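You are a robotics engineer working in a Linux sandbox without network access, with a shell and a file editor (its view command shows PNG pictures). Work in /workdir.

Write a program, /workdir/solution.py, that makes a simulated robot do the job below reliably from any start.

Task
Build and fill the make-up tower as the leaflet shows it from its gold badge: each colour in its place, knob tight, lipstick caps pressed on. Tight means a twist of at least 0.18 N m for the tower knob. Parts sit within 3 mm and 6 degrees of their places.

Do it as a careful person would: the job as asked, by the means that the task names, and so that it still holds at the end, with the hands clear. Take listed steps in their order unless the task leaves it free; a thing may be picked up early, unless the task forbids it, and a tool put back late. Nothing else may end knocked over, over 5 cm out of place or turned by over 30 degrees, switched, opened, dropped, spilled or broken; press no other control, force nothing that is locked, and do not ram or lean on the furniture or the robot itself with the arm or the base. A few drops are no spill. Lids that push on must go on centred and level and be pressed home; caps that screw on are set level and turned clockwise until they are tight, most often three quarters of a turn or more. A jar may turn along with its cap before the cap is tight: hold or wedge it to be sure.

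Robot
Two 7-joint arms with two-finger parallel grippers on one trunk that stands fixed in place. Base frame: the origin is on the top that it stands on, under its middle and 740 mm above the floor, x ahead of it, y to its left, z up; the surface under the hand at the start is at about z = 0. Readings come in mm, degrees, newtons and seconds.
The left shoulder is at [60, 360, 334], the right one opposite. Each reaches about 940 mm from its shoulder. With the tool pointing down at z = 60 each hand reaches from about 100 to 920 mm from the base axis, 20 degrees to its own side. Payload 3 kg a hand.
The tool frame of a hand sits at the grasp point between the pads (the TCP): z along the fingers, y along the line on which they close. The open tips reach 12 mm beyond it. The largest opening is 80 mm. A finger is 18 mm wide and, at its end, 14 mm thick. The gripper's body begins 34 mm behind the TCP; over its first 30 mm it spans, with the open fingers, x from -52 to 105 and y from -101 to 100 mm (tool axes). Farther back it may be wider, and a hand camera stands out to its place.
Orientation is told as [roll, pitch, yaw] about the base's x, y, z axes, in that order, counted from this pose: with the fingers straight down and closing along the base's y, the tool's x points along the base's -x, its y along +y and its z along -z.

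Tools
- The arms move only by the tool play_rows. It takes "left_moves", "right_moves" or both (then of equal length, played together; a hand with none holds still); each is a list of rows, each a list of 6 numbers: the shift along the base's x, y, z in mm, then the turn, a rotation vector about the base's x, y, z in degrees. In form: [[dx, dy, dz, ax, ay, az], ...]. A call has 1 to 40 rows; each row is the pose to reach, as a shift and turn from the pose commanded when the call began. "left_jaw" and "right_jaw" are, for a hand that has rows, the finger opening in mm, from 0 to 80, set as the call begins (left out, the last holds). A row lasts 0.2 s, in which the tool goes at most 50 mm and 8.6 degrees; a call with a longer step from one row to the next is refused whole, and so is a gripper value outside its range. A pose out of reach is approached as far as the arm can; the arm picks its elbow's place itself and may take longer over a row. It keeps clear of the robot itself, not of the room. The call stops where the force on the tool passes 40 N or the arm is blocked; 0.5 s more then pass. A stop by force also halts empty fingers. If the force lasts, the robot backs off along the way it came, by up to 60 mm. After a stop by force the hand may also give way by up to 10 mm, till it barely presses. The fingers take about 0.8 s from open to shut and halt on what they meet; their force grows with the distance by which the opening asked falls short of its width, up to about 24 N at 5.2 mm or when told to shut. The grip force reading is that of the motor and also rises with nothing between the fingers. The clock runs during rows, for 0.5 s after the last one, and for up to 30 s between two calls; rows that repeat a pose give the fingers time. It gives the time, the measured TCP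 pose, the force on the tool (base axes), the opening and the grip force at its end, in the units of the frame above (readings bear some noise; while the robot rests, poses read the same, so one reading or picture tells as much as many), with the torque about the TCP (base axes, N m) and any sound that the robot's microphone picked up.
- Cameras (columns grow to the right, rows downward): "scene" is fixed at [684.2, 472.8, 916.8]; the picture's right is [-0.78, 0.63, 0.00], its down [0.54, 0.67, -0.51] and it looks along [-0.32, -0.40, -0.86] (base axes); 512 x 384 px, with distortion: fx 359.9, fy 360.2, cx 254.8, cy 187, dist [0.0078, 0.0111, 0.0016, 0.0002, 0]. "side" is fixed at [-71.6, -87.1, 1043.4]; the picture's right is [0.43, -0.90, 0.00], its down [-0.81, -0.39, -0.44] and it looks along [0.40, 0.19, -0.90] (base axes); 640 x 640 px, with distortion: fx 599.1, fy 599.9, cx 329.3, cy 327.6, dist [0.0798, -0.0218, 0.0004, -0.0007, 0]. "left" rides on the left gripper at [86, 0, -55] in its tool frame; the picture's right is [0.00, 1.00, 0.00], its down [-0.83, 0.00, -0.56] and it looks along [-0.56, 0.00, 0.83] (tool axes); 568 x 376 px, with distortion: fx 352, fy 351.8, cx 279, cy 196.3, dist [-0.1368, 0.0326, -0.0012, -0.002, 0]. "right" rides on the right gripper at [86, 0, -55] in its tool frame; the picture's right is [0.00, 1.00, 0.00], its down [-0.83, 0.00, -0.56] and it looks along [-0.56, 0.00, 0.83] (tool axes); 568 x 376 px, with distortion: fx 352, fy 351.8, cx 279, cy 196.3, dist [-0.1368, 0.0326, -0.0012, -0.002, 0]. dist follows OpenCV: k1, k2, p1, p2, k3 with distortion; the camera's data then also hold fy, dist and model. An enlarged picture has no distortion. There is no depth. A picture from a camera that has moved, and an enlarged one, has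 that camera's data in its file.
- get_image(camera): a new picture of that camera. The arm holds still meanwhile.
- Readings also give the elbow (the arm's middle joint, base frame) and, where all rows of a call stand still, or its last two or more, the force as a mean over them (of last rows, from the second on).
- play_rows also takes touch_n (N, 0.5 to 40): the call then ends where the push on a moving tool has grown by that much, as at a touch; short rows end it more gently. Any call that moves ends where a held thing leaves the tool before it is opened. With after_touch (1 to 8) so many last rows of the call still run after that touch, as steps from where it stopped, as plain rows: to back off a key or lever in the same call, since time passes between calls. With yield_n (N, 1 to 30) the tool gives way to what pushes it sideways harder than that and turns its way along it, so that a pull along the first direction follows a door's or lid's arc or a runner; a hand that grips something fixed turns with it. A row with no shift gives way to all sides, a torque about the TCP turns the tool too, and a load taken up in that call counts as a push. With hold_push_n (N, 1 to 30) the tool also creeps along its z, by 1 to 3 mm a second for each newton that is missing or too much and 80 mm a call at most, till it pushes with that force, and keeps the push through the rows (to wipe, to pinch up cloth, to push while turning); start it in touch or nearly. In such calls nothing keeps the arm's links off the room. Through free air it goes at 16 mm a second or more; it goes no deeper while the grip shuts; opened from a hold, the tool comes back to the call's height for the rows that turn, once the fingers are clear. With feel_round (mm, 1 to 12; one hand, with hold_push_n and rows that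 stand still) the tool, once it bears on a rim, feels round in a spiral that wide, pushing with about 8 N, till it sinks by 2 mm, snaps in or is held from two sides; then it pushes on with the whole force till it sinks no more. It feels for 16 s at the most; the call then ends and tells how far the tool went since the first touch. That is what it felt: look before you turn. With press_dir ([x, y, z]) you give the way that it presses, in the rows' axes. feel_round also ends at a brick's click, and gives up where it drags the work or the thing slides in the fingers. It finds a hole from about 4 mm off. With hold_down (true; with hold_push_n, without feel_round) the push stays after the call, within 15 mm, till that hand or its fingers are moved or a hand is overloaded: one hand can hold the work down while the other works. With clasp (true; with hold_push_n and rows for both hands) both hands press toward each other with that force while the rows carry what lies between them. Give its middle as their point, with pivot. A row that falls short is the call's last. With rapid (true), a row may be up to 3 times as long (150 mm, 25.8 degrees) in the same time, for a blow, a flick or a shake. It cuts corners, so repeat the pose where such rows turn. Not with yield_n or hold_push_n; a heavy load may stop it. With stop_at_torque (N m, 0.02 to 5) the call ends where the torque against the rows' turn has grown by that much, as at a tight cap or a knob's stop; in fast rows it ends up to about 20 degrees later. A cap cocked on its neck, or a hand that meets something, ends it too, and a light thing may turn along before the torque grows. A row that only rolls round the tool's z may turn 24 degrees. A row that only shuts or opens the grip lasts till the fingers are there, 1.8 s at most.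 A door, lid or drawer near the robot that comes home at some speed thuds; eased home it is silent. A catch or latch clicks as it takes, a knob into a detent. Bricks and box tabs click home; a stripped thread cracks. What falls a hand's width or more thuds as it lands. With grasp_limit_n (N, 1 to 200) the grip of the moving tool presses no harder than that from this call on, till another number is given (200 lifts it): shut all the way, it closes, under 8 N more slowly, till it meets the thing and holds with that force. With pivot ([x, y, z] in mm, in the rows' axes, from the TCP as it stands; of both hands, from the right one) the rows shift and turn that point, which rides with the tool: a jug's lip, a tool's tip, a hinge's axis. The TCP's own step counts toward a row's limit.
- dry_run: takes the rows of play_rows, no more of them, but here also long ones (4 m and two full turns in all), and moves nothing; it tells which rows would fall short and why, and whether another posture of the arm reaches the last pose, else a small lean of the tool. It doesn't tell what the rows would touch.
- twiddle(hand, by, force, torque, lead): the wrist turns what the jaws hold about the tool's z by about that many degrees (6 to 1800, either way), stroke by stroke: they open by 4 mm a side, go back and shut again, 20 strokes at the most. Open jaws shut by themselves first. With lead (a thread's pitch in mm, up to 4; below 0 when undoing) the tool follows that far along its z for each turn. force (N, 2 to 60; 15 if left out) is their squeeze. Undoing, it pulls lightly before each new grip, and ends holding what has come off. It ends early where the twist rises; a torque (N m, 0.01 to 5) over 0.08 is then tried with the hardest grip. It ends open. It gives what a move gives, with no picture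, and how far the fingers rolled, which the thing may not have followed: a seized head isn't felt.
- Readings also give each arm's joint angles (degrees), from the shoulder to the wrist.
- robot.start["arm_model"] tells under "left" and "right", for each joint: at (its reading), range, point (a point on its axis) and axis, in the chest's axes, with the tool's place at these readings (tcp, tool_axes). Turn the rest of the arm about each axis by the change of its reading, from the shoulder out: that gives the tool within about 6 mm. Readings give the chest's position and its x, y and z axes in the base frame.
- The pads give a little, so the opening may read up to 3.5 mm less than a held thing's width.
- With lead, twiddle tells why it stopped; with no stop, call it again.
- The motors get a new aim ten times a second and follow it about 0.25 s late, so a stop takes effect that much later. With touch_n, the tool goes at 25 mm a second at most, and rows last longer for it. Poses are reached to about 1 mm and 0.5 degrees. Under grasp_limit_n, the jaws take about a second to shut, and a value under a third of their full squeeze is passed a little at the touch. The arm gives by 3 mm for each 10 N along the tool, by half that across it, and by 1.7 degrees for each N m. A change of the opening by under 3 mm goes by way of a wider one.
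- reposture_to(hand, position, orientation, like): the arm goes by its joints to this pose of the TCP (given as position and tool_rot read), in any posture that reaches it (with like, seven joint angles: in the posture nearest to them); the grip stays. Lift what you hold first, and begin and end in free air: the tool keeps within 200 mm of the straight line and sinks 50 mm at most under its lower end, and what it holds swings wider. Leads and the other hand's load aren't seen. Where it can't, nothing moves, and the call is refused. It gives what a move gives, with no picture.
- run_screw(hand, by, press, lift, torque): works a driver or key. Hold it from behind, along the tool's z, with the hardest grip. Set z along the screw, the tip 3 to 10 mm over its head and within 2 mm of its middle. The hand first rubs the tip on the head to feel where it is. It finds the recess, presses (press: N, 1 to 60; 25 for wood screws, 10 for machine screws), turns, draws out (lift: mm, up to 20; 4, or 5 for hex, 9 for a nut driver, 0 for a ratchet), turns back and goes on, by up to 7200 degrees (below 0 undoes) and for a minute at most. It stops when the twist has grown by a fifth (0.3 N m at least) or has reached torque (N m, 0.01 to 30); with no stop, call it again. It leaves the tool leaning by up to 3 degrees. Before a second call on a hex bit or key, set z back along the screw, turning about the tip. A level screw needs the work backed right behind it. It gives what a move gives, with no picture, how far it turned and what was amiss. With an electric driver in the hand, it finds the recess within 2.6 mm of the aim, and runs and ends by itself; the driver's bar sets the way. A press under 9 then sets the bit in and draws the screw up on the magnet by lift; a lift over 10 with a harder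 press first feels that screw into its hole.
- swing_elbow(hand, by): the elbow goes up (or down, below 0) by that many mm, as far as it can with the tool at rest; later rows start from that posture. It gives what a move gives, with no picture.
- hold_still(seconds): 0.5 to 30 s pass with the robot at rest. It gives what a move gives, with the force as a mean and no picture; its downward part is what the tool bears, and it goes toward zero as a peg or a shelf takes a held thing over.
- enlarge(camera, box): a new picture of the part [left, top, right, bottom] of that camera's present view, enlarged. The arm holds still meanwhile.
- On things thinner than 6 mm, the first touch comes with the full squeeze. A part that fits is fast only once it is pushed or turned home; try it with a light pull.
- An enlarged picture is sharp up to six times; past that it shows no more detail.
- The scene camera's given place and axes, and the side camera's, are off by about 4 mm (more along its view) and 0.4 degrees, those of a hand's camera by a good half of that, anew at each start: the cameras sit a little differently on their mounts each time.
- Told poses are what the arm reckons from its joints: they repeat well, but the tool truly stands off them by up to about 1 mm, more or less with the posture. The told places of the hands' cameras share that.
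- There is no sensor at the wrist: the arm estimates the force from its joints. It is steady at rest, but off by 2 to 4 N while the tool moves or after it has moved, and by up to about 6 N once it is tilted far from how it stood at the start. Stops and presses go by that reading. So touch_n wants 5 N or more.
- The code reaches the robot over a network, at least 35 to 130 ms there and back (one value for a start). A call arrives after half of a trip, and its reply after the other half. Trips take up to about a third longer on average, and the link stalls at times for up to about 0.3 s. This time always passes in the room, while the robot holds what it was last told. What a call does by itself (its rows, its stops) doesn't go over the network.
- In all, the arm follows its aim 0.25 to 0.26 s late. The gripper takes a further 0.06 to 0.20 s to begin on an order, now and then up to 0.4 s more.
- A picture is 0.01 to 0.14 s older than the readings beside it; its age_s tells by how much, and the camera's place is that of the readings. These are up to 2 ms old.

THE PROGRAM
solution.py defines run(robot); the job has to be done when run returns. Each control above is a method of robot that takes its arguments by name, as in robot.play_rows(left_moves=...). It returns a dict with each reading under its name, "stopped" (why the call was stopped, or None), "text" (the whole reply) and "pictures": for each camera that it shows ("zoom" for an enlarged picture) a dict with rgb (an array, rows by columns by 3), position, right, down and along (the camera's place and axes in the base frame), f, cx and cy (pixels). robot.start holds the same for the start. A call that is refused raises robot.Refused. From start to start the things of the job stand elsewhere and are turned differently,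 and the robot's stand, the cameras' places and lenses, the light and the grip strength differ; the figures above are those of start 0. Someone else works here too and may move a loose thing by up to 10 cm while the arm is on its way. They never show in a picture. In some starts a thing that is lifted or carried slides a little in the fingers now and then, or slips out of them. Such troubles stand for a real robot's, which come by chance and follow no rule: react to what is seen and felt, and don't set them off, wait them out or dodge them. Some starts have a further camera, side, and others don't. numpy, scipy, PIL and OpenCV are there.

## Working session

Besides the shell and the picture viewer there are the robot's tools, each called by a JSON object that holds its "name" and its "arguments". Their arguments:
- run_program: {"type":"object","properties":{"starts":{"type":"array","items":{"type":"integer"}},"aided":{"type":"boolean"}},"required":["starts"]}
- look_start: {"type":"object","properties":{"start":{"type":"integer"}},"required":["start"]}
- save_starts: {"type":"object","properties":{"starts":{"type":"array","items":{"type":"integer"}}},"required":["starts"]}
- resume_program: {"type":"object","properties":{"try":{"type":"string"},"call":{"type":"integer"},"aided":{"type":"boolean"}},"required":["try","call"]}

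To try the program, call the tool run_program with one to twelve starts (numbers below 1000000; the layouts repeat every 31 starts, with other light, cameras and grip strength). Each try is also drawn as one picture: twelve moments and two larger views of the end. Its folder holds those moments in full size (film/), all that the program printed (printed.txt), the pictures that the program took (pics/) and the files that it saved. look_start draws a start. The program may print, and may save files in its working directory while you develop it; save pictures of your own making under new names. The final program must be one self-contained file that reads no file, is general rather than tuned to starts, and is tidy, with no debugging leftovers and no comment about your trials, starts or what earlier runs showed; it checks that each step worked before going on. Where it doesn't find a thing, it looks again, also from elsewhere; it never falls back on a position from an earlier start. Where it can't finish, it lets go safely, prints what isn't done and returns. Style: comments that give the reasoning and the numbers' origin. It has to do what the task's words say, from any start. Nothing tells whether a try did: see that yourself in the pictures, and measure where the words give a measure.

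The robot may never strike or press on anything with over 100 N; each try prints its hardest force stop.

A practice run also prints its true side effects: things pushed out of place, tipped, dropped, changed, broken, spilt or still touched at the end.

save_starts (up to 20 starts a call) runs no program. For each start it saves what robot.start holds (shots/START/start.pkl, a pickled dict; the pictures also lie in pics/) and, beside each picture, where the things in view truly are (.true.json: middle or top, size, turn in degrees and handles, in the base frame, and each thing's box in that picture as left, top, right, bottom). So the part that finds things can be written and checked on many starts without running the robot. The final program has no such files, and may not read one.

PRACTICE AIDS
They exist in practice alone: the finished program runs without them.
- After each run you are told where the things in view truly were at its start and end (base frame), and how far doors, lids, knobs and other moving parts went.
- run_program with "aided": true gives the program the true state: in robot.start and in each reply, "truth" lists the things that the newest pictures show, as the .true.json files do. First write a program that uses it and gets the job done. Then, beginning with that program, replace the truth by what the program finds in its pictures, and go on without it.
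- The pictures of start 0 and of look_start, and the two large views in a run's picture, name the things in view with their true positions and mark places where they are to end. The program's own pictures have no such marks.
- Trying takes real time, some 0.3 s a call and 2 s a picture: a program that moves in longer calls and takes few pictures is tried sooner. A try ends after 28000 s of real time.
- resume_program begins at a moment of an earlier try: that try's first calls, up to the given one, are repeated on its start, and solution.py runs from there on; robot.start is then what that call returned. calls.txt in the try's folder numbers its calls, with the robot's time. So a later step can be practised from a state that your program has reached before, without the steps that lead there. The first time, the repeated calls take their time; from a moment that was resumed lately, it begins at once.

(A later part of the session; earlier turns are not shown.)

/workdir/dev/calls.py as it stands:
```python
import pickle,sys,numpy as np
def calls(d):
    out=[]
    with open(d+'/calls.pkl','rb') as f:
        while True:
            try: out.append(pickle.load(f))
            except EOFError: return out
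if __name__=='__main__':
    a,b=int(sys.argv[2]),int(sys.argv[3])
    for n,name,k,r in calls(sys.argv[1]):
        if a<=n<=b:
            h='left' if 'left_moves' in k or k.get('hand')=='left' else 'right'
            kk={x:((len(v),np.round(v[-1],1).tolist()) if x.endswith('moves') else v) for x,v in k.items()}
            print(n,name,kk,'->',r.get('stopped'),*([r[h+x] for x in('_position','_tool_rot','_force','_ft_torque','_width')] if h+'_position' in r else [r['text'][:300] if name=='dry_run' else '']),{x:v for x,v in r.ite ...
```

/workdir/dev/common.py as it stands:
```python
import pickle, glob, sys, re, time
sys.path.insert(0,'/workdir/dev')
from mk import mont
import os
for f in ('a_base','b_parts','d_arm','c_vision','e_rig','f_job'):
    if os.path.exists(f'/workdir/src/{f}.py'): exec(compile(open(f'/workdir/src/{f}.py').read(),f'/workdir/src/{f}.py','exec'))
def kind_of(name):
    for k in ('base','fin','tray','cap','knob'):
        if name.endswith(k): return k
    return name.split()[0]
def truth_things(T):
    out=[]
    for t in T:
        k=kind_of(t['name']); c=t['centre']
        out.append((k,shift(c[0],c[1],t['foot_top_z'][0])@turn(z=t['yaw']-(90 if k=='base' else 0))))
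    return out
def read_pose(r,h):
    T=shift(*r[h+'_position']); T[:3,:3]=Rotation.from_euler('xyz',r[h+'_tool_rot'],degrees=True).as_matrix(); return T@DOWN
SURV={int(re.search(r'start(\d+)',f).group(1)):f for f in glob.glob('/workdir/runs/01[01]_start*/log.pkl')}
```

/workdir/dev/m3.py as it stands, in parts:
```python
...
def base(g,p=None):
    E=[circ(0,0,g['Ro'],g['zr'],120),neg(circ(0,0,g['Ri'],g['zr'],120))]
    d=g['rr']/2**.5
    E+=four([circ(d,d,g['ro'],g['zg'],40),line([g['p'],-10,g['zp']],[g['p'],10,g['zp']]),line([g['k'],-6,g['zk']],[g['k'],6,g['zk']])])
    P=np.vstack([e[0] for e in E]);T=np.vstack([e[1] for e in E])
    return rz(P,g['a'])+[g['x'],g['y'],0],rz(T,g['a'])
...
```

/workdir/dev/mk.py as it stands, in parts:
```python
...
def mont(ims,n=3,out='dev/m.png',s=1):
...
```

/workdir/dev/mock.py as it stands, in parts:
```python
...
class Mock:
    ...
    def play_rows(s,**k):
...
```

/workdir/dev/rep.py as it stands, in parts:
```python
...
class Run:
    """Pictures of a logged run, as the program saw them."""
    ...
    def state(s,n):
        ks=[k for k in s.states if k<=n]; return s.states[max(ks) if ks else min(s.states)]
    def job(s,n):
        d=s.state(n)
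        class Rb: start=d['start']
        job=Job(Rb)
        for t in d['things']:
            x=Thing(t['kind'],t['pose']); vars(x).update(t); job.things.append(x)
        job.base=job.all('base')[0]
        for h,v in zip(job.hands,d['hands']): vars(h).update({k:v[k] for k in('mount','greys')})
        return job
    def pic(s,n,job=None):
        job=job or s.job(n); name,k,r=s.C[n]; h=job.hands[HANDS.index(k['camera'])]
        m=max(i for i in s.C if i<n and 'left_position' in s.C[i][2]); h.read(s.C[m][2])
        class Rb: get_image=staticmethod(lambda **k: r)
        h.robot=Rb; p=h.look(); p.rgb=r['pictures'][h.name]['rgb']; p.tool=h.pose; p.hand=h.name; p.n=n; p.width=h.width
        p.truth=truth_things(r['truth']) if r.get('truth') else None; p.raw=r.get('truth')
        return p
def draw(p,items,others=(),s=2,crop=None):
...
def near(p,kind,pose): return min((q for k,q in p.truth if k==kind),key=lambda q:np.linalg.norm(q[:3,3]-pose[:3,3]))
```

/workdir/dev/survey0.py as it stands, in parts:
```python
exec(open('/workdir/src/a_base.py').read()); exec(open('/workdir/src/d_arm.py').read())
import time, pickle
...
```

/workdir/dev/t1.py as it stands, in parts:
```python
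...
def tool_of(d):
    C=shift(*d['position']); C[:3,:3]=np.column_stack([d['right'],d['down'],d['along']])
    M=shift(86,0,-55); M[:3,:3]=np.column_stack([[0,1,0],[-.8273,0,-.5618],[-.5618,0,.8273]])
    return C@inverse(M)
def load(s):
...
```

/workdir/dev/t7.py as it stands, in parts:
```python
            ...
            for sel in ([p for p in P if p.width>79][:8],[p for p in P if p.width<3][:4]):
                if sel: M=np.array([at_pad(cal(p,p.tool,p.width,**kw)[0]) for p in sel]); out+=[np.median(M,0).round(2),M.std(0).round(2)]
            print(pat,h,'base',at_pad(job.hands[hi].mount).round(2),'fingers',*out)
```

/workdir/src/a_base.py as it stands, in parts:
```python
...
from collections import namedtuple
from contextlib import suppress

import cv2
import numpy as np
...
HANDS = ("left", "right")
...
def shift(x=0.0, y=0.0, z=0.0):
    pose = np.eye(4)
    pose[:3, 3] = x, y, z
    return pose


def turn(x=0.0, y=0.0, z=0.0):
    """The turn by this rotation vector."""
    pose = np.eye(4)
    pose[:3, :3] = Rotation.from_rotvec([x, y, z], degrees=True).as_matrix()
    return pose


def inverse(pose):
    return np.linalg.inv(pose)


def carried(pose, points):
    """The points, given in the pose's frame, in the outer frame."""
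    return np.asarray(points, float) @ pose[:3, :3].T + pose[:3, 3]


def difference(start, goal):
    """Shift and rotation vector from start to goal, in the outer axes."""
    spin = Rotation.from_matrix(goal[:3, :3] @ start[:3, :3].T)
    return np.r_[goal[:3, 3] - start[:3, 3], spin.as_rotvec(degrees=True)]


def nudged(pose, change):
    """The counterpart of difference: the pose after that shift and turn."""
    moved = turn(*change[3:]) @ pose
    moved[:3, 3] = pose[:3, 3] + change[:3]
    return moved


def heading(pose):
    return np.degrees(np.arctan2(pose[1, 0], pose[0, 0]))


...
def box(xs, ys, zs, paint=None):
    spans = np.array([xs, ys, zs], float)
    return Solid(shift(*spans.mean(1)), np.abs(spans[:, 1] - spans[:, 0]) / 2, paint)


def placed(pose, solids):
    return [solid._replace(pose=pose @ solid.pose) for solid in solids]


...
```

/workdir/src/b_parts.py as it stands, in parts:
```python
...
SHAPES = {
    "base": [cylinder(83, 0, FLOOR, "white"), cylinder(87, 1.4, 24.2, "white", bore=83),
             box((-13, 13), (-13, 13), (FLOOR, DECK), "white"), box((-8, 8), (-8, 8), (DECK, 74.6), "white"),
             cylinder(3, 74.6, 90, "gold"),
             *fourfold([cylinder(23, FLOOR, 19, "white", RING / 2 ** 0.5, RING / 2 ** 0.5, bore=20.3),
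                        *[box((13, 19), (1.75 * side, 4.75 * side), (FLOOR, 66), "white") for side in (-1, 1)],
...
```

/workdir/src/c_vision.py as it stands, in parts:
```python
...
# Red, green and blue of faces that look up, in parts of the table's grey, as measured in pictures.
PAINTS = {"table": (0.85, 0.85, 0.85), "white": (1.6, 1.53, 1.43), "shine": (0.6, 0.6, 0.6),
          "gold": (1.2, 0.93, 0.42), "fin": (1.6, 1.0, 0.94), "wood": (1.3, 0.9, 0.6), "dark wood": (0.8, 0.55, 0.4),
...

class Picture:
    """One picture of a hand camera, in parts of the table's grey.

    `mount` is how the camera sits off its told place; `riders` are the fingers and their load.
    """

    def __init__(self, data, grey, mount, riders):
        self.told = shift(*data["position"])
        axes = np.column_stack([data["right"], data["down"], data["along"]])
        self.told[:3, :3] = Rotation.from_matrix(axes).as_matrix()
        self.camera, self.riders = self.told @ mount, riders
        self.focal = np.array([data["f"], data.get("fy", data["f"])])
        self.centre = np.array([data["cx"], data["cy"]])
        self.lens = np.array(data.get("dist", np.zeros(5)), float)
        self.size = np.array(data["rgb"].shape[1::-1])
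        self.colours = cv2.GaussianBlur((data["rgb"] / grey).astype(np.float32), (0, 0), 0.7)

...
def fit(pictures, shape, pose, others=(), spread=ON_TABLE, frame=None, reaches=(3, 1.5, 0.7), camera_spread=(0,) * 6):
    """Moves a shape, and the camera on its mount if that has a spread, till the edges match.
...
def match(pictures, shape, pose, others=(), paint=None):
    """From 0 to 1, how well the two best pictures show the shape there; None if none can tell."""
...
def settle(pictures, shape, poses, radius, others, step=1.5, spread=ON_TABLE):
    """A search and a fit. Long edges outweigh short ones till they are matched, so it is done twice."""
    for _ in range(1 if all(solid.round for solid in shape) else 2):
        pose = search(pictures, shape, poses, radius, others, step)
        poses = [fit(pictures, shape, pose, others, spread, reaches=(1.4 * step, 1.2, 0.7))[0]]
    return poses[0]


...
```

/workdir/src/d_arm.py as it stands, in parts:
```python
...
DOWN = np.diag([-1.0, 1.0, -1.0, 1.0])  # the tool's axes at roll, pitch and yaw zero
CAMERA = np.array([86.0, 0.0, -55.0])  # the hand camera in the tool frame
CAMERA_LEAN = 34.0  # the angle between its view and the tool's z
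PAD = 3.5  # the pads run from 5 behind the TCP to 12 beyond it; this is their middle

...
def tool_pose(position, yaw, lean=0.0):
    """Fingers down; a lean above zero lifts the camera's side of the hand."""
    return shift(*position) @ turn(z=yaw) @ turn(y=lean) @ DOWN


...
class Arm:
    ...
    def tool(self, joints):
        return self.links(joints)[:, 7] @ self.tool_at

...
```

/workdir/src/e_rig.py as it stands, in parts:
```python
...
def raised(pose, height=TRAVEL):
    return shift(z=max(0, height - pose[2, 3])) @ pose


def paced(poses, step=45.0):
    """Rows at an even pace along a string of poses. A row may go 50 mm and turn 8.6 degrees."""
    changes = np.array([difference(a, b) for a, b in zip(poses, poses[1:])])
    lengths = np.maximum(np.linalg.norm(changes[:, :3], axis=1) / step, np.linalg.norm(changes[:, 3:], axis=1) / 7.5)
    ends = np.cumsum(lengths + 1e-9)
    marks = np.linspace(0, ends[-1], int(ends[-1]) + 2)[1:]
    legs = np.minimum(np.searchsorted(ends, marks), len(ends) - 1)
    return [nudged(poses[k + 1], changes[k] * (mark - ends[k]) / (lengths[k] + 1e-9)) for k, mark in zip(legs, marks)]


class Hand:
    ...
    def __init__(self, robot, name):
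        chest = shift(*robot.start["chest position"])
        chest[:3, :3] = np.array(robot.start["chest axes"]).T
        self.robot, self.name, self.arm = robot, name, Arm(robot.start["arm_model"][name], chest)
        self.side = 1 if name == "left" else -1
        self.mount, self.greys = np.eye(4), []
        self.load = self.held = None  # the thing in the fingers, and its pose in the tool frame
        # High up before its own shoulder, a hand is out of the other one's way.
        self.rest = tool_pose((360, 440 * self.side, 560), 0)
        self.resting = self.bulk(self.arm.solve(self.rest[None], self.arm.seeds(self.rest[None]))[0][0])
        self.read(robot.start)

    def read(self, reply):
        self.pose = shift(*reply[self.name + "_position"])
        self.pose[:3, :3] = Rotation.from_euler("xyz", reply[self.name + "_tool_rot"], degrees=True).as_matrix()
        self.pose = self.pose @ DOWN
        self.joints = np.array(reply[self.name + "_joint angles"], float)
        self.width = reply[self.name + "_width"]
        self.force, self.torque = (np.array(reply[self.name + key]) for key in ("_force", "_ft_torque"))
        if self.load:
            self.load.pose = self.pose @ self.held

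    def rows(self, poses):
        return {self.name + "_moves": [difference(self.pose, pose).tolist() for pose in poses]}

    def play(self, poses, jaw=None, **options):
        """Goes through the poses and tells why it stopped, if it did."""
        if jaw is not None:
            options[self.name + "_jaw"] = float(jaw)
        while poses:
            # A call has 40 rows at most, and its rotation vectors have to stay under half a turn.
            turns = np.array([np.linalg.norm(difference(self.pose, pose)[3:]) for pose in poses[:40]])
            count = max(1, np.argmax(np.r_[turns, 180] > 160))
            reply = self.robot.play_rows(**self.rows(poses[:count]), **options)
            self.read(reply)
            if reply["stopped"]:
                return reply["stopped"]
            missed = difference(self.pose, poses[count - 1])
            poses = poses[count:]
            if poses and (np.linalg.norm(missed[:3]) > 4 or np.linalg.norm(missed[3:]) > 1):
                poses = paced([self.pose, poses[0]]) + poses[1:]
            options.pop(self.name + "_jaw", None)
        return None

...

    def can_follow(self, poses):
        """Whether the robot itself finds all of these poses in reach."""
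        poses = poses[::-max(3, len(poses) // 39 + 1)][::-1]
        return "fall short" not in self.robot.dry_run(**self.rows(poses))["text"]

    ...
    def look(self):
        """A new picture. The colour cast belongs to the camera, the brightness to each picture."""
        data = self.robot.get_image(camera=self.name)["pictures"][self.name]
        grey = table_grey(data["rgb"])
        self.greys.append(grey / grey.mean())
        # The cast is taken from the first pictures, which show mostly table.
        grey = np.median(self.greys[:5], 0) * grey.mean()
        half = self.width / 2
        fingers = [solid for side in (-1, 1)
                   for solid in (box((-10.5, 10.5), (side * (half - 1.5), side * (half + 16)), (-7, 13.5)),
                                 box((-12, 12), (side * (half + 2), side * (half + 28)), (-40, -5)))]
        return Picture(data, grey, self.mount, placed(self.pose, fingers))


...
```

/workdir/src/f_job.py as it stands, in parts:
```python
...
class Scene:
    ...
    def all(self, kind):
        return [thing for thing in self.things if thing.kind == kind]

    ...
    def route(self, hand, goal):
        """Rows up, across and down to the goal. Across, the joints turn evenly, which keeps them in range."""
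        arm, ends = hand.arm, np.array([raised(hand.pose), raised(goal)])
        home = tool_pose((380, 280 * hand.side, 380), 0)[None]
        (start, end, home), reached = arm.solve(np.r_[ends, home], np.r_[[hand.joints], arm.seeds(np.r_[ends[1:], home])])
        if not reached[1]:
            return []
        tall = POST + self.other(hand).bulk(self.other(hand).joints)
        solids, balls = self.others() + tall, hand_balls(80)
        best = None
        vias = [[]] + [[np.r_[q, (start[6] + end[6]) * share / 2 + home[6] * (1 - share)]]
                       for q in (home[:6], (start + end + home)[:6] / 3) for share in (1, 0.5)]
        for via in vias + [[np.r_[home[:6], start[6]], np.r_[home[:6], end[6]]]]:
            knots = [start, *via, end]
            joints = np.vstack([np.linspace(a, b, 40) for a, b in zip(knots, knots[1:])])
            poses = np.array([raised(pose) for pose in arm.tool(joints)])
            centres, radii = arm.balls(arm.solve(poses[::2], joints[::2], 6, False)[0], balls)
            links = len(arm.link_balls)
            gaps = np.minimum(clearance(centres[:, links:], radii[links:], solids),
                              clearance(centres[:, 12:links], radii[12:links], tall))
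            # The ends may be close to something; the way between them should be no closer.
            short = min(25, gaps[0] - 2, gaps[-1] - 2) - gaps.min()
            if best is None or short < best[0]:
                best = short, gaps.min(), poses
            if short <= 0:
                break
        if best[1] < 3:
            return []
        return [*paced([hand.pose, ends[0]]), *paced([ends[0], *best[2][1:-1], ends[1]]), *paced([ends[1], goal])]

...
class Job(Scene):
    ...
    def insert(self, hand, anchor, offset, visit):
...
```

```bash
cd /workdir; export OMP_NUM_THREADS=1; python3 - <<'E'
import sys; sys.path.insert(0,'dev')
from rep import *
from t1 import tool_of
for pat in ('014_start4',):
    R=Run(pat); job=R.job(50)
    for n,(name,k,r) in R.C.items():
        if name=='get_image' and n<75:
            p=R.pic(n,job); d=r['pictures'][p.hand]; print(n,p.hand[0],np.round(difference(p.tool,tool_of(d)),1)+0,d['age_s'],end=' | ')
E
sed -i 's/cal(p,p.tool,p.width/cal(p,tool_of(R.C[p.n][2]["pictures"][h]),p.width/' dev/t7.py; echo; python3 dev/t7.py 'dict(X=9,B=9.3,Z=9)' | cut -c1-170
```

```text
3 l [ 0.3 -1.6  0.6  0.   0.   0. ] 0.033 | 5 l [-0.1 -1.5  0.5 -0.1 -0.1  0.1] 0.019 | 7 l [ 0.5 -1.9  0.6  0.  -0.1  0.1] 0.038 | 9 l [ 0.  -1.7  0.3  0.   0.   0. ] 0.033 | 11 l [ 0.1 -2.1  0.4  0.1  0.   0. ] 0.022 | 14 r [-0.1  0.2 -0.2  0.   0.   0. ] 0.041 | 16 r [ 0.1  0.2 -0.4  0.  -0.1  0. ] 0.027 | 18 r [ 0.2  0.4 -0.4  0.  -0.1  0.1] 0.036 | 20 r [-0.2  0.2 -0.3  0.1 -0.2  0. ] 0.021 | 22 r [ 0.   0.  -0.4  0.   0.   0.1] 0.03 | 25 r [ 0.4  0.2 -0.5  0.   0.   0. ] 0.041 | 28 r [ 0.1  0.4 -0.3  0.  -0.1  0. ] 0.021 | 31 r [ 0.1  0.6  0.2  0.1 -0.1  0. ] 0.034 | 34 r [-0.6  0.3  0.   0.   0.   0.1] 0.037 | 37 r [-0.5 -0.3 -0.4  0.   0.1  0. ] 0.017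 | 42 l [-0.3 -2.   1.   0.   0.   0. ] 0.027 | 45 l [ 0.4 -1.7  1.  -0.1 -0.1  0. ] 0.03 | 48 l [ 0.1 -1.   0.7  0.   0.   0. ] 0.019 | 53 l [-0.6 -1.9  0.6  0.   0.1  0.1] 0.046 | 57 r [-0.1  0.6  0.   0.  -0.1  0.1] 0.015 | 59 r [ 0.5  0.7 -0.6  0.   0.   0. ] 0.019 | 66 r [-0.2  0.8 -0.4  0.1 -0.1  0. ] 0.038 | 68 r [-0.1  0.6  0.   0.   0.   0. ] 0.019 | 
mean [-0.05 -0.07 -0.05  0.92] sd [1.62 1.45 2.74 0.01] min [-4.68 -3.35 -5.76  0.86] max [3.03 3.32 5.51 0.92]
014_start1 left base [0.76 0.69 2.85] fingers [0.89 0.64 3.05] [0.01 0.02 0.04] [0.92 0.93 3.63] [0.   0.07 0.21]
014_start1 right base [0.68 0.18 0.71] fingers [0.5  0.44 1.38] [0.06 0.12 0.16] [0.52 0.8  2.26] [0.01 1.05 1.43]
014_start2 left base [ 0.56  1.49 -1.49] fingers [ 0.67  1.93 -1.63] [0.05 0.06 0.12]
014_start2 right base [0.9  1.45 2.37] fingers [0.55 1.54 2.56] [0.01 0.03 0.05] [0.55 1.76 3.21] [0.02 0.07 0.27]
014_start4 left base [-0.32 -3.38 -2.12] fingers [-0.14 -2.37 -2.28] [0.02 0.03 0.04]
014_start4 right base [-1.29  1.26  4.49] fingers [-1.51  1.53  5.14] [0.06 0.11 0.16] [-1.52  1.75  5.11] [0.01 0.88 1.3 ]
```

```bash
cd /workdir; export OMP_NUM_THREADS=1; python3 - <<'E'
import sys; sys.path.insert(0,'dev')
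from rep import *
from t1 import tool_of
A=[]
for s in range(31):
    st=pickle.load(open(f'shots/{s}/start.pkl','rb'))
    A.append([difference(read_pose(st,h),tool_of(st['pictures'][h])) for h in HANDS])
A=np.array(A); print(A.mean(0).round(2),A.std(0).round(2)); print(A[[1,2,4],:,:3].round(1))
for pat in ('014_start1','014_start2'):
    R=Run(pat); job=R.job(50); D={h:[] for h in HANDS}
    for n,(name,k,r) in R.C.items():
        if name=='get_image':
            p=R.pic(n,job); d=r['pictures'][p.hand]; D[p.hand].append(difference(p.tool,tool_of(d)))
    for h in HANDS: print(pat,h,np.mean(D[h],0).round(2),np.std(D[h],0).round(2))
# arm model vs reading
R=Run('014_start4'); job=R.job(50)
for n,(name,k,r) in R.C.items():
    if name=='play_rows' and 'left_moves' in k and n<54: print(n,np.round(difference(read_pose(r,'left'),job.hands[0].arm.tool(np.array([r['left_joint angles']]))[0]),1)[:3],end=' ')
print(R.C[3][2]['text'][:600])
E
```

```text
[[ 0.59  0.05  0.46 -0.01 -0.03 -0.  ]
 [ 0.33 -0.02 -0.13 -0.   -0.03 -0.01]] [[1.18 1.18 0.18 0.06 0.06 0.06]
 [0.22 0.24 0.2  0.05 0.05 0.05]]
[[[ 1.7 -0.7  0.3]
  [-0.1 -0.3 -0. ]]

 [[ 2.3 -0.1  0.9]
  [ 0.3 -0.1  0.1]]

 [[ 0.7 -1.7  0.6]
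  [ 0.4  0.4  0.1]]]
014_start1 left [ 1.09 -0.52  0.2  -0.1   0.01 -0.04] [0.24 0.25 0.26 0.07 0.05 0.04]
014_start1 right [-0.07 -0.03 -0.32 -0.06  0.   -0.05] [0.26 0.26 0.22 0.04 0.05 0.04]
014_start2 left [ 1.99 -0.15  0.48  0.   -0.05  0.01] [0.2  0.2  0.25 0.05 0.05 0.03]
014_start2 right [-0.24  0.04 -0.2   0.03 -0.07  0.02] [0.28 0.32 0.23 0.05 0.06 0.05]
2 [0.4 0.8 0.1] 4 [-0.1  0.4 -0.2] 6 [0.7 0.  0.4] 8 [ 0.1  0.  -0.1] 10 [ 0.2 -0.4 -0.1] 12 [-0.3  0.3 -0.4] 41 [-0.1  0.3 -0.2] 44 [ 0.2 -0.2  0.4] 47 [ 0.1  0.1 -0.2] 51 [0.8 0.5 0.6] 52 [-0.3  0.3 -0.6] taken
```

```bash
cd /workdir; export OMP_NUM_THREADS=1; python3 - <<'E'
import sys; sys.path.insert(0,'dev')
from rep import *
from t1 import tool_of
R=Run('014_start2'); st=R.state(50)['start']
aim={h:read_pose(st,h) for h in HANDS}; h='right'; seg=[]; segs=[]
for n,(name,k,r) in R.C.items():
    if name=='play_rows' and h+'_moves' in k:
        row=np.array(k[h+'_moves'][-1]); aim[h]=nudged(aim[h],row)
        if r['stopped']: aim[h]=read_pose(r,h); segs.append(seg); seg=[]
        else: seg.append((n,'r',difference(aim[h],read_pose(r,h)),row))
    if name=='get_image' and k['camera']==h: seg.append((n,'c',difference(aim[h],tool_of(r['pictures'][h])),row))
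for seg in segs[:5]:
    E=np.array([e for n,t,e,row in seg if t=='r']); C=np.array([e for n,t,e,row in seg if t=='c']); print(len(E),E.mean(0).round(2),E.std(0).round(2),'cam',C.std(0).round(2))
for n,t,e,row in segs[0][-22:]: print(n,t,e.round(1)+0,row[:3].round(0)+0)
E
```

```text
24 [-0.19 -0.09  0.1   0.01 -0.04  0.05] [0.52 0.32 0.28 0.11 0.12 0.15] cam [0.45 0.29 0.35 0.09 0.11 0.18]
14 [-1.01 -0.32 -0.12 -0.13  0.18  0.26] [0.32 0.25 0.39 0.35 0.09 0.19] cam [0.21 0.31 0.25 0.3  0.09 0.09]
14 [-0.52  0.1   0.05  0.04 -0.13 -0.01] [0.3  0.19 0.34 0.12 0.18 0.08] cam [0.21 0.26 0.29 0.16 0.12 0.03]
14 [-0.35  0.01  0.01  0.01 -0.18 -0.  ] [0.2  0.34 0.25 0.28 0.16 0.09] cam [0.26 0.35 0.32 0.24 0.16 0.08]
25 [-0.42  0.15  0.02 -0.06 -0.05 -0.18] [0.45 0.4  0.58 0.15 0.23 0.14] cam [0.18 0.19 0.34 0.12 0.15 0.14]
32 c [-0.1 -0.1 -0.1  0.  -0.2  0. ] [ 91. -12.  36.]
34 r [-0.4  0.3 -0.2  0.   0.  -0.2] [ 89.  12. -35.]
35 c [-1.   0.2 -0.4  0.   0.  -0.2] [ 89.  12. -35.]
37 r [-0.5  0.2  0.1  0.1  0.2  0. ] [-34.  84.  35.]
38 c [-1.   0.  -0.2  0.1  0.1  0.1] [-34.  84.  35.]
39 r [-0.2 -0.3 -0.3  0.1 -0.1  0. ] [ 148. -408.  294.]
40 r [-0.6  0.   0.  -0.1 -0.2 -0.1] [ -86. -103.   71.]
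51 r [-1.2  0.5  0.5 -0.1 -0.2  0.1] [-138.  638. -433.]
52 c [-1.3  0.5  0.4  0.  -0.2  0.1] [-138.  638. -433.]
53 r [ 0.1 -0.6  0.4 -0.1 -0.1  0.1] [ 33.   1. -28.]
54 c [-0.2 -0.3  0.4  0.  -0.1  0.1] [ 33.   1. -28.]
55 r [-0.2  0.5  0.3  0.  -0.2  0. ] [0. 0. 0.]
56 r [ 0.3  0.2  0.1  0.  -0.2  0.1] [ -1.  -1. -50.]
57 r [ 0.4  0.2  0.2  0.1 -0.1  0.1] [0. 0. 0.]
58 r [-0.6 -0.5  0.1  0.  -0.2  0.1] [ 0.  0. 80.]
60 r [-0.1 -0.2  0.2 -0.1  0.   0.4] [  39. -158.   32.]
61 c [ 0.3  0.   0.1  0.  -0.1  0.4] [  39. -158.   32.]
62 r [-0.3 -0.3  0.4  0.   0.   0.2] [ -1.   1. -38.]
63 c [-0.1 -0.2  0.4  0.1 -0.1  0.3] [ -1.   1. -38.]
64 r [-0.5 -0.5  0.4  0.1  0.   0.1] [  0.   0. -10.]
65 r [ 0.   0.  -0.2  0.2  0.   0. ] [  0.   0. -38.]
66 r [ 1.4  0.   0.5 -0.1 -0.2 -0.2] [-3. -1. -1.]
```

```bash
cd /workdir; export OMP_NUM_THREADS=1; python3 - <<'E'
def sub(f,a,b,n=1):
    s=open(f).read(); assert s.count(a)>=1,(f,a); open(f,'w').write(s.replace(a,b))
V='src/c_vision.py'; J='src/f_job.py'; R='src/e_rig.py'; D='src/d_arm.py'
sub(D,'''CAMERA = np.array([86.0, 0.0, -55.0])  # the hand camera in the tool frame
CAMERA_LEAN = 34.0  # the angle between its view and the tool's z
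''','''CAMERA = shift(86, 0, -55) @ turn(y=-34.18) @ turn(z=90)  # the hand camera in the tool frame, as told
''')
sub(V,'"shine": (0.6, 0.6, 0.6),','"shine": (0.6, 0.6, 0.6), "pad": (0.25, 0.25, 0.25),')
s=open(V).read()
a=s.index('class Picture:'); b=s.index('        self.focal =')
s=s[:a]+'''def camera_pose(data):
    pose = shift(*data["position"])
    pose[:3, :3] = Rotation.from_matrix(np.column_stack([data["right"], data["down"], data["along"]])).as_matrix()
    return pose


class Picture:
    """One picture of a hand camera, in parts of the table's grey. `riders` are the fingers and their load."""

    def __init__(self, data, grey, camera, riders):
        self.camera, self.riders = camera, riders
'''+s[b:]
open(V,'w').write(s)
s=open(R).read()
a=s.index('        self.mount, self.greys'); b=s.index('        self.load = self.held')
s=s[:a]+'''        self.mount = np.eye(4)  # how the camera sits off its told place
        self.greys, self.offsets = [], []
'''+s[b:]
s=s.replace('''        self.read(robot.start)
''','''        self.aim, self.readings = np.eye(4), 0
        self.read(robot.start)
''')
s=s.replace('''    def read(self, reply):
''','''    def read(self, reply):
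        """Takes in the readings. The arm repeats more finely than they tell, so its aim follows their mean."""
''')
s=s.replace('''        if self.load:
            self.load.pose = self.pose @ self.held

    def rows(self, poses):
        return {self.name + "_moves": [difference(self.pose, pose).tolist() for pose in poses]}
''','''        off = difference(self.aim, self.pose)
        lost = reply["stopped"] or np.linalg.norm(off[:3]) > 2.5 or np.linalg.norm(off[3:]) > 1.5
        self.readings = 1 if lost else min(self.readings + 1, 6)
        self.aim = nudged(self.aim, off / self.readings)
        if self.load:
            self.load.pose = self.pose @ self.held

    def rows(self, poses):
        return {self.name + "_moves": [difference(self.aim, pose).tolist() for pose in poses]}
''')
a=s.index('            turns = np.array('); b=s.index('    def can_follow')
s=s[:a]+'''            turns = np.array([np.linalg.norm(difference(self.aim, pose)[3:]) for pose in poses[:40]])
            count = np.argmax(np.r_[turns, 180] > 160)
            reply = self.robot.play_rows(**self.rows(poses[:count]), **options)
            self.aim, poses = poses[count - 1], poses[count:]
            self.read(reply)
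            if reply["stopped"]:
                return reply["stopped"]
            poses = poses and paced([self.aim, poses[0]], 48, 8.2) + poses[1:]
            options.pop(self.name + "_jaw", None)
        return None

    def line(self, *goals, step=45.0, **options):
        """Straight from goal to goal."""
        legs = zip([self.aim, *goals], goals)
        return self.play([pose for leg in legs for pose in paced(leg, step)], **options)

    def jaws(self, opening, **options):
        self.play([self.aim], opening, **options)

'''+s[b:]
s=s.replace('def paced(poses, step=45.0):','def paced(poses, step=45.0, angle=7.5):').replace('axis=1) / 7.5)','axis=1) / angle)')
a=s.index('        half = self.width / 2')
s=s[:a]+'''        # The camera's told place is steadier than the readings, but stands off them by a fixed shift.
        tool = camera_pose(data) @ inverse(CAMERA)
        self.offsets.append(self.pose[:3, 3] - tool[:3, 3])
        self.pose = shift(*np.mean(self.offsets, 0)) @ tool
        if self.load:
            self.load.pose = self.pose @ self.held
        half = self.width / 2
        fingers = [solid for side in (-1, 1)
                   for solid in (box((-10.5, 10.5), (side * (half - 1.5), side * (half + 15)), (-7, 11)),
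                                 box((-12, 12), (side * (half + 2), side * (half + 28)), (-40, -5)))]
        return Picture(data, grey, self.pose @ CAMERA @ self.mount, placed(self.pose, fingers))

    def calibrate(self, pictures):
        """Finds the camera's true place on its mount from the open fingers, and corrects the pictures.

        The black pads show two sure edges: the tip, and the seam to the white finger. Their places
        are means over many pictures. The unpainted boxes keep all other edges out of the fit.
        """
        pads, fingers = [], []
        for side in (-1, 1):
            inner, groove, seam, outer = side * (self.width / 2 + np.array([0, 3.5, 9.4, 14]))
            pads.append(box((0, 9), (groove, seam), (-3, 9.3), "pad"))
            fingers += [box((0, 9), (seam, outer), (-3, 9.3), "white"), box((-9, 9.1), (inner, groove), (-3, 9.4)),
                        box((-9, 9.1), (inner, outer), (-9, -3))]
        changes = []
        for picture in pictures:
            tool, bare = picture.camera @ inverse(CAMERA), copy(picture)
            bare.riders = []
            mount = fit([bare], pads, tool, placed(tool, fingers), (0,) * 6, reaches=(7, 4, 2, 1, 0.7),
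                        camera_spread=(2, 2, 3, 0.1, 0.1, 0.15))[1]
            changes.append(difference(np.eye(4), mount))
        self.mount = nudged(np.eye(4), np.median(changes, 0))
        for picture in pictures:
            picture.camera = picture.camera @ self.mount


def camera_at(position, yaw, lean):
    """The tool pose that has the hand camera at this position."""
    return tool_pose(position, yaw, lean) @ shift(*-CAMERA[:3, 3])
'''
open(R,'w').write(s)
sub('src/a_base.py','from contextlib import suppress\n','from contextlib import suppress\nfrom copy import copy\n')
s=open(J).read()
s=s.replace('raised(hand.pose), raised(goal)','raised(hand.aim), raised(goal)').replace('*paced([hand.pose, ends[0]])','*paced([hand.aim, ends[0]])')
open(J,'w').write(s)
sub('dev/rep.py','''        for h,v in zip(job.hands,d['hands']): vars(h).update({k:v[k] for k in('mount','greys')})
''','''        if not hasattr(s,'cal'):
            s.cal={}
            for h in job.hands:
                ns=[n for n,(name,k,r) in s.C.items() if name=='get_image' and k['camera']==h.name]
                if len(ns) and min(s.C)<5:
                    P=[s.pic(n,job) for n in ns[:12]]; h.width=80; h.calibrate(P[:5]); s.cal[h.name]=dict(mount=h.mount,greys=h.greys,offsets=h.offsets)
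                else: s.cal[h.name]={k:d['hands'][HANDS.index(h.name)][k] for k in('mount','greys','offsets')}
        for h in job.hands: vars(h).update({k:(list(v) if k!='mount' else v) for k,v in s.cal[h.name].items()})
''')
E
cat > dev/t8.py <<'E'
from rep import *
R=Run('014_start2'); ims=[]
for n in (61,129,149,151,209,211):
    job=R.job(n); p=R.pic(n,job); B=near(p,'base',job.base.pose); B=B@turn(z=90*round((heading(job.base.pose)-heading(B))/90))
    fins=[x for t in job.all('fin')[:] if t.seated for x in placed(inverse(job.base.pose)@t.pose,t.shape)]
    if n>140:
        k='black' if n<200 else 'yellow'; T=min((q for kk,q in p.truth if kk==k),key=lambda q:1); lean=22
        p.riders+=placed(shift(*T[:3,3]),SHAPES[k])
    q=settle([p],SHAPES['base'],[B],4,[])
    print(n,p.hand,np.round(difference(B,q),2)[[0,1,5]],round(match([p],SHAPES['base'],q),2))
    ims.append(draw(p,[(SHAPES['base'],q)],[],1.6,(110,0,450,300)))
mont(ims,3)
E
python3 dev/t8.py
```

```text
61 right [-0.49  0.42 -0.35] 0.41
129 right [ 0.08  0.09 -0.06] 0.35
149 right [-1.02 -0.24  0.28] 0.38
151 right [-0.78 -0.24  0.34] 0.42
209 left [-0.24  0.43 -0.12] 0.24
211 left [-0.27 -0.1  -0.04] 0.27
```

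View /workdir/dev/m.png

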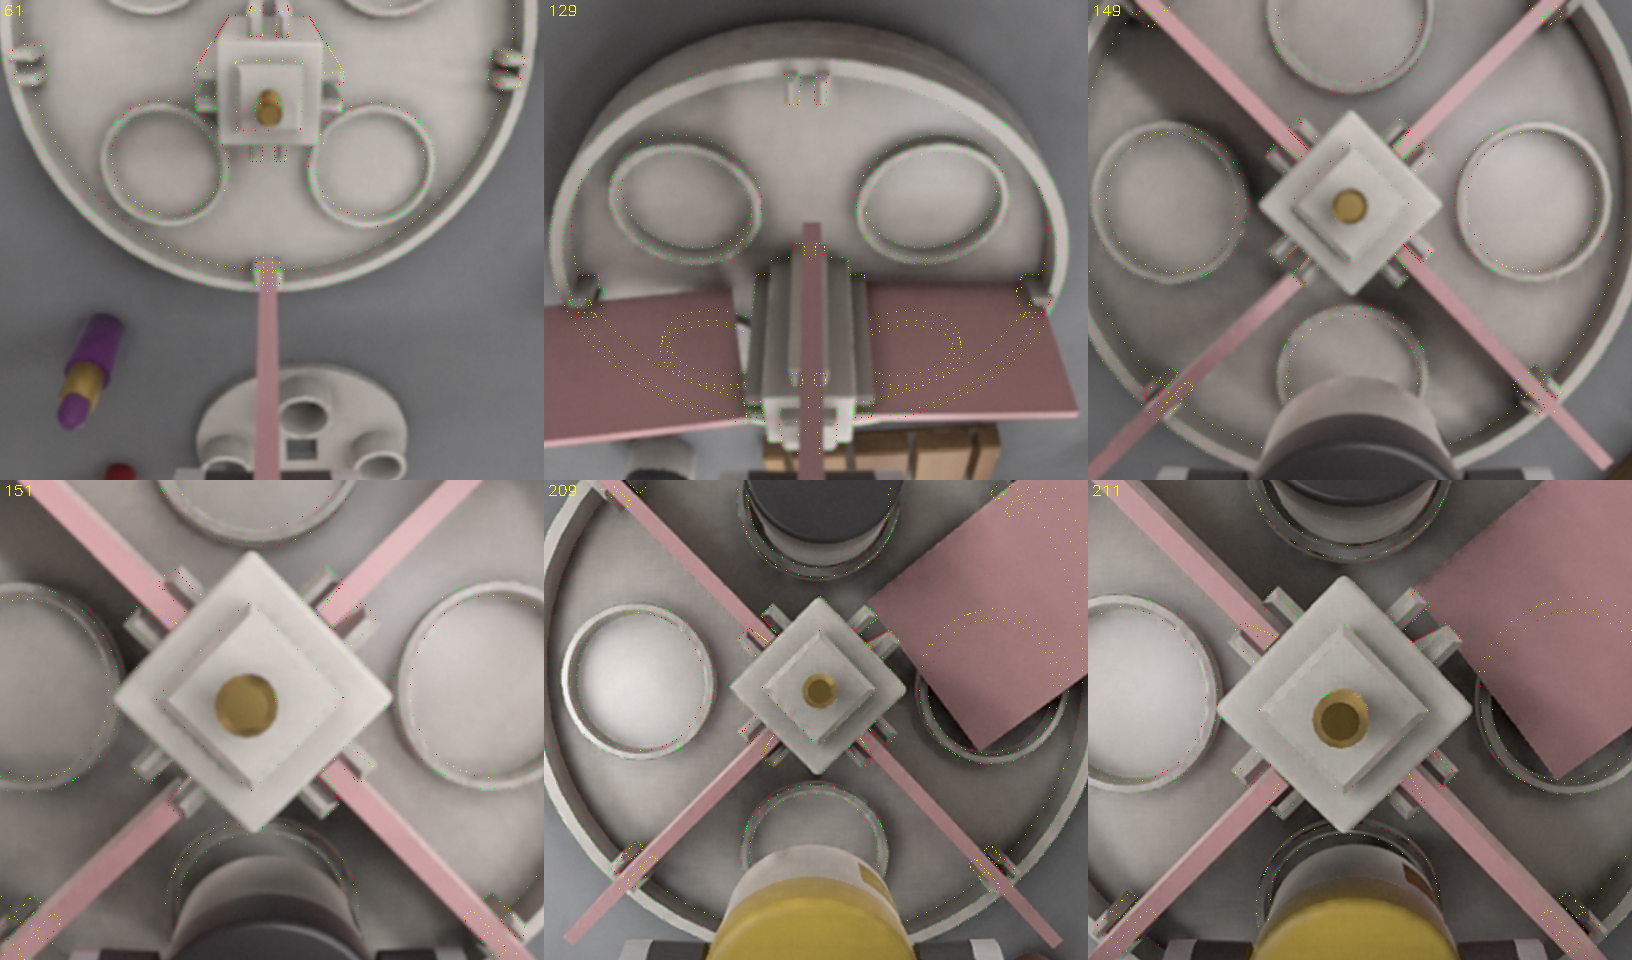

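```bash
cd /workdir; export OMP_NUM_THREADS=1; cat > dev/t9.py <<'E'
from rep import *
R=Run('014_start2'); ims=[]
for k,a,g,ins in (('black',(140,142),145,(149,151)),('yellow',(200,202),205,(209,211)),('green',(221,223),226,(231,233)),('blue',(243,245),248,(252,254))):
    job=R.job(a[0]); P=[R.pic(n,job) for n in a]; T=[q for kk,q in P[0].truth if kk==k][0]; T=shift(*T[:3,3]); sh=SHAPES[k]
    qs=[settle(pp,sh,[T],4,[],1.5,(10,10,z,0,0,0)) for pp,z in (([P[0]],0),([P[1]],0),(P,.5),(P,3))]
    print(k,P[0].hand,*[np.round(q[:3,3]-T[:3,3],2) for q in qs])
    G=read_pose(R.C[g][2],P[0].hand); held=inverse(G)@qs[2]; print('   held y',(held@shift(z=29))[1,3].round(2)); held[1,3]-=(held@shift(z=29))[1,3]
    for n in ins:
        p=R.pic(n,job); pose=p.tool@held; B=near(p,'base',job.base.pose); oth=placed(B,SHAPES['base'])
        q=fit([p],sh,pose,oth,(1,.5,.5,.5,1.5,.5),p.tool)[0]; q3=fit([p],sh,pose,oth,(2,2,2,0,0,0),p.tool)[0]
        tr=[t for t in p.raw if t['name'].startswith(k)][0]
        print('   ',np.round(difference(held,inverse(p.tool)@q),2),np.round(difference(held,inverse(p.tool)@q3),2)[:3],'truth',np.round(p.tool[:3,:3].T@(np.array(tr['centre'])-carried(pose,[0,0,16.5])),1),tr['tilt'],round(match([p],sh,q,oth,k),2))
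    ims+=[draw(p,[(sh,pose)],oth,3,(195,195,375,376)),draw(P[1],[(sh,qs[2])],[],3,(195,170,375,351))]
mont(ims[::2]+ims[1::2],4,s=.75)
E
python3 dev/t9.py
```

```text
black right [-0.2  -0.73  0.  ] [ 0.14 -0.39  0.  ] [ 0.17 -0.56 -0.79] [ 0.61 -0.56 -2.28]
   held y 0.05
    [-0.72  0.05 -0.12 -0.16  0.09 -0.06] [-0.74 -0.02 -0.19] truth [ 1.  -0.2 -0.7] 0 0.34
    [-1.97  0.12 -0.5  -0.2  -1.84 -0.09] [-1.62  0.3   0.54] truth [ 0.7 -0.2 -0.3] 0 0.57
yellow left [-0.85  0.33  0.  ] [-0.97 -0.08  0.  ] [-1.04  0.12  0.22] [-1.21  0.13  0.6 ]
   held y -0.08
    [-3.06  0.12 -0.44 -0.3  -2.94 -0.14] [-2.35 -0.08  0.4 ] truth [-0.8  0.  -0.7] 0 0.44
    [ 1.26 -0.96  0.27  0.56  2.56  0.17] [-0.31 -0.64 -0.68] truth [-0.7  0.6  0.4] 0 0.27
green right [-0.56 -0.19  0.  ] [-1.14  0.12  0.  ] [-0.92  0.01  0.07] [-0.95  0.02  0.22]
   held y -0.57
    [-1.59  0.08 -1.09 -0.09 -3.38 -0.06] [ 0.43  0.09 -3.91] truth [-1.9  0.1  5.9] 2 0.44
    [-0.89 -0.09 -0.31  0.06 -1.92  0.03] [-0.55 -0.22  0.07] truth [-1.6 -0.8  5.5] 1 0.18
blue right [-0.58 -0.22  0.  ] [-0.32 -0.31  0.  ] [-0.48 -0.26  0.06] [-0.48 -0.26  0.09]
   held y -0.06
    [-2.35  0.17 -0.63 -0.28 -2.6  -0.12] [-2.01 -0.34  0.82] truth [-0.7 -0.1 -0.6] 0 0.53
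    [-2.53  0.12 -0.58 -0.2  -2.78 -0.09] [-2.59 -0.53  1.42] truth [-0.4 -0.4 -0.2] 0 0.64
```

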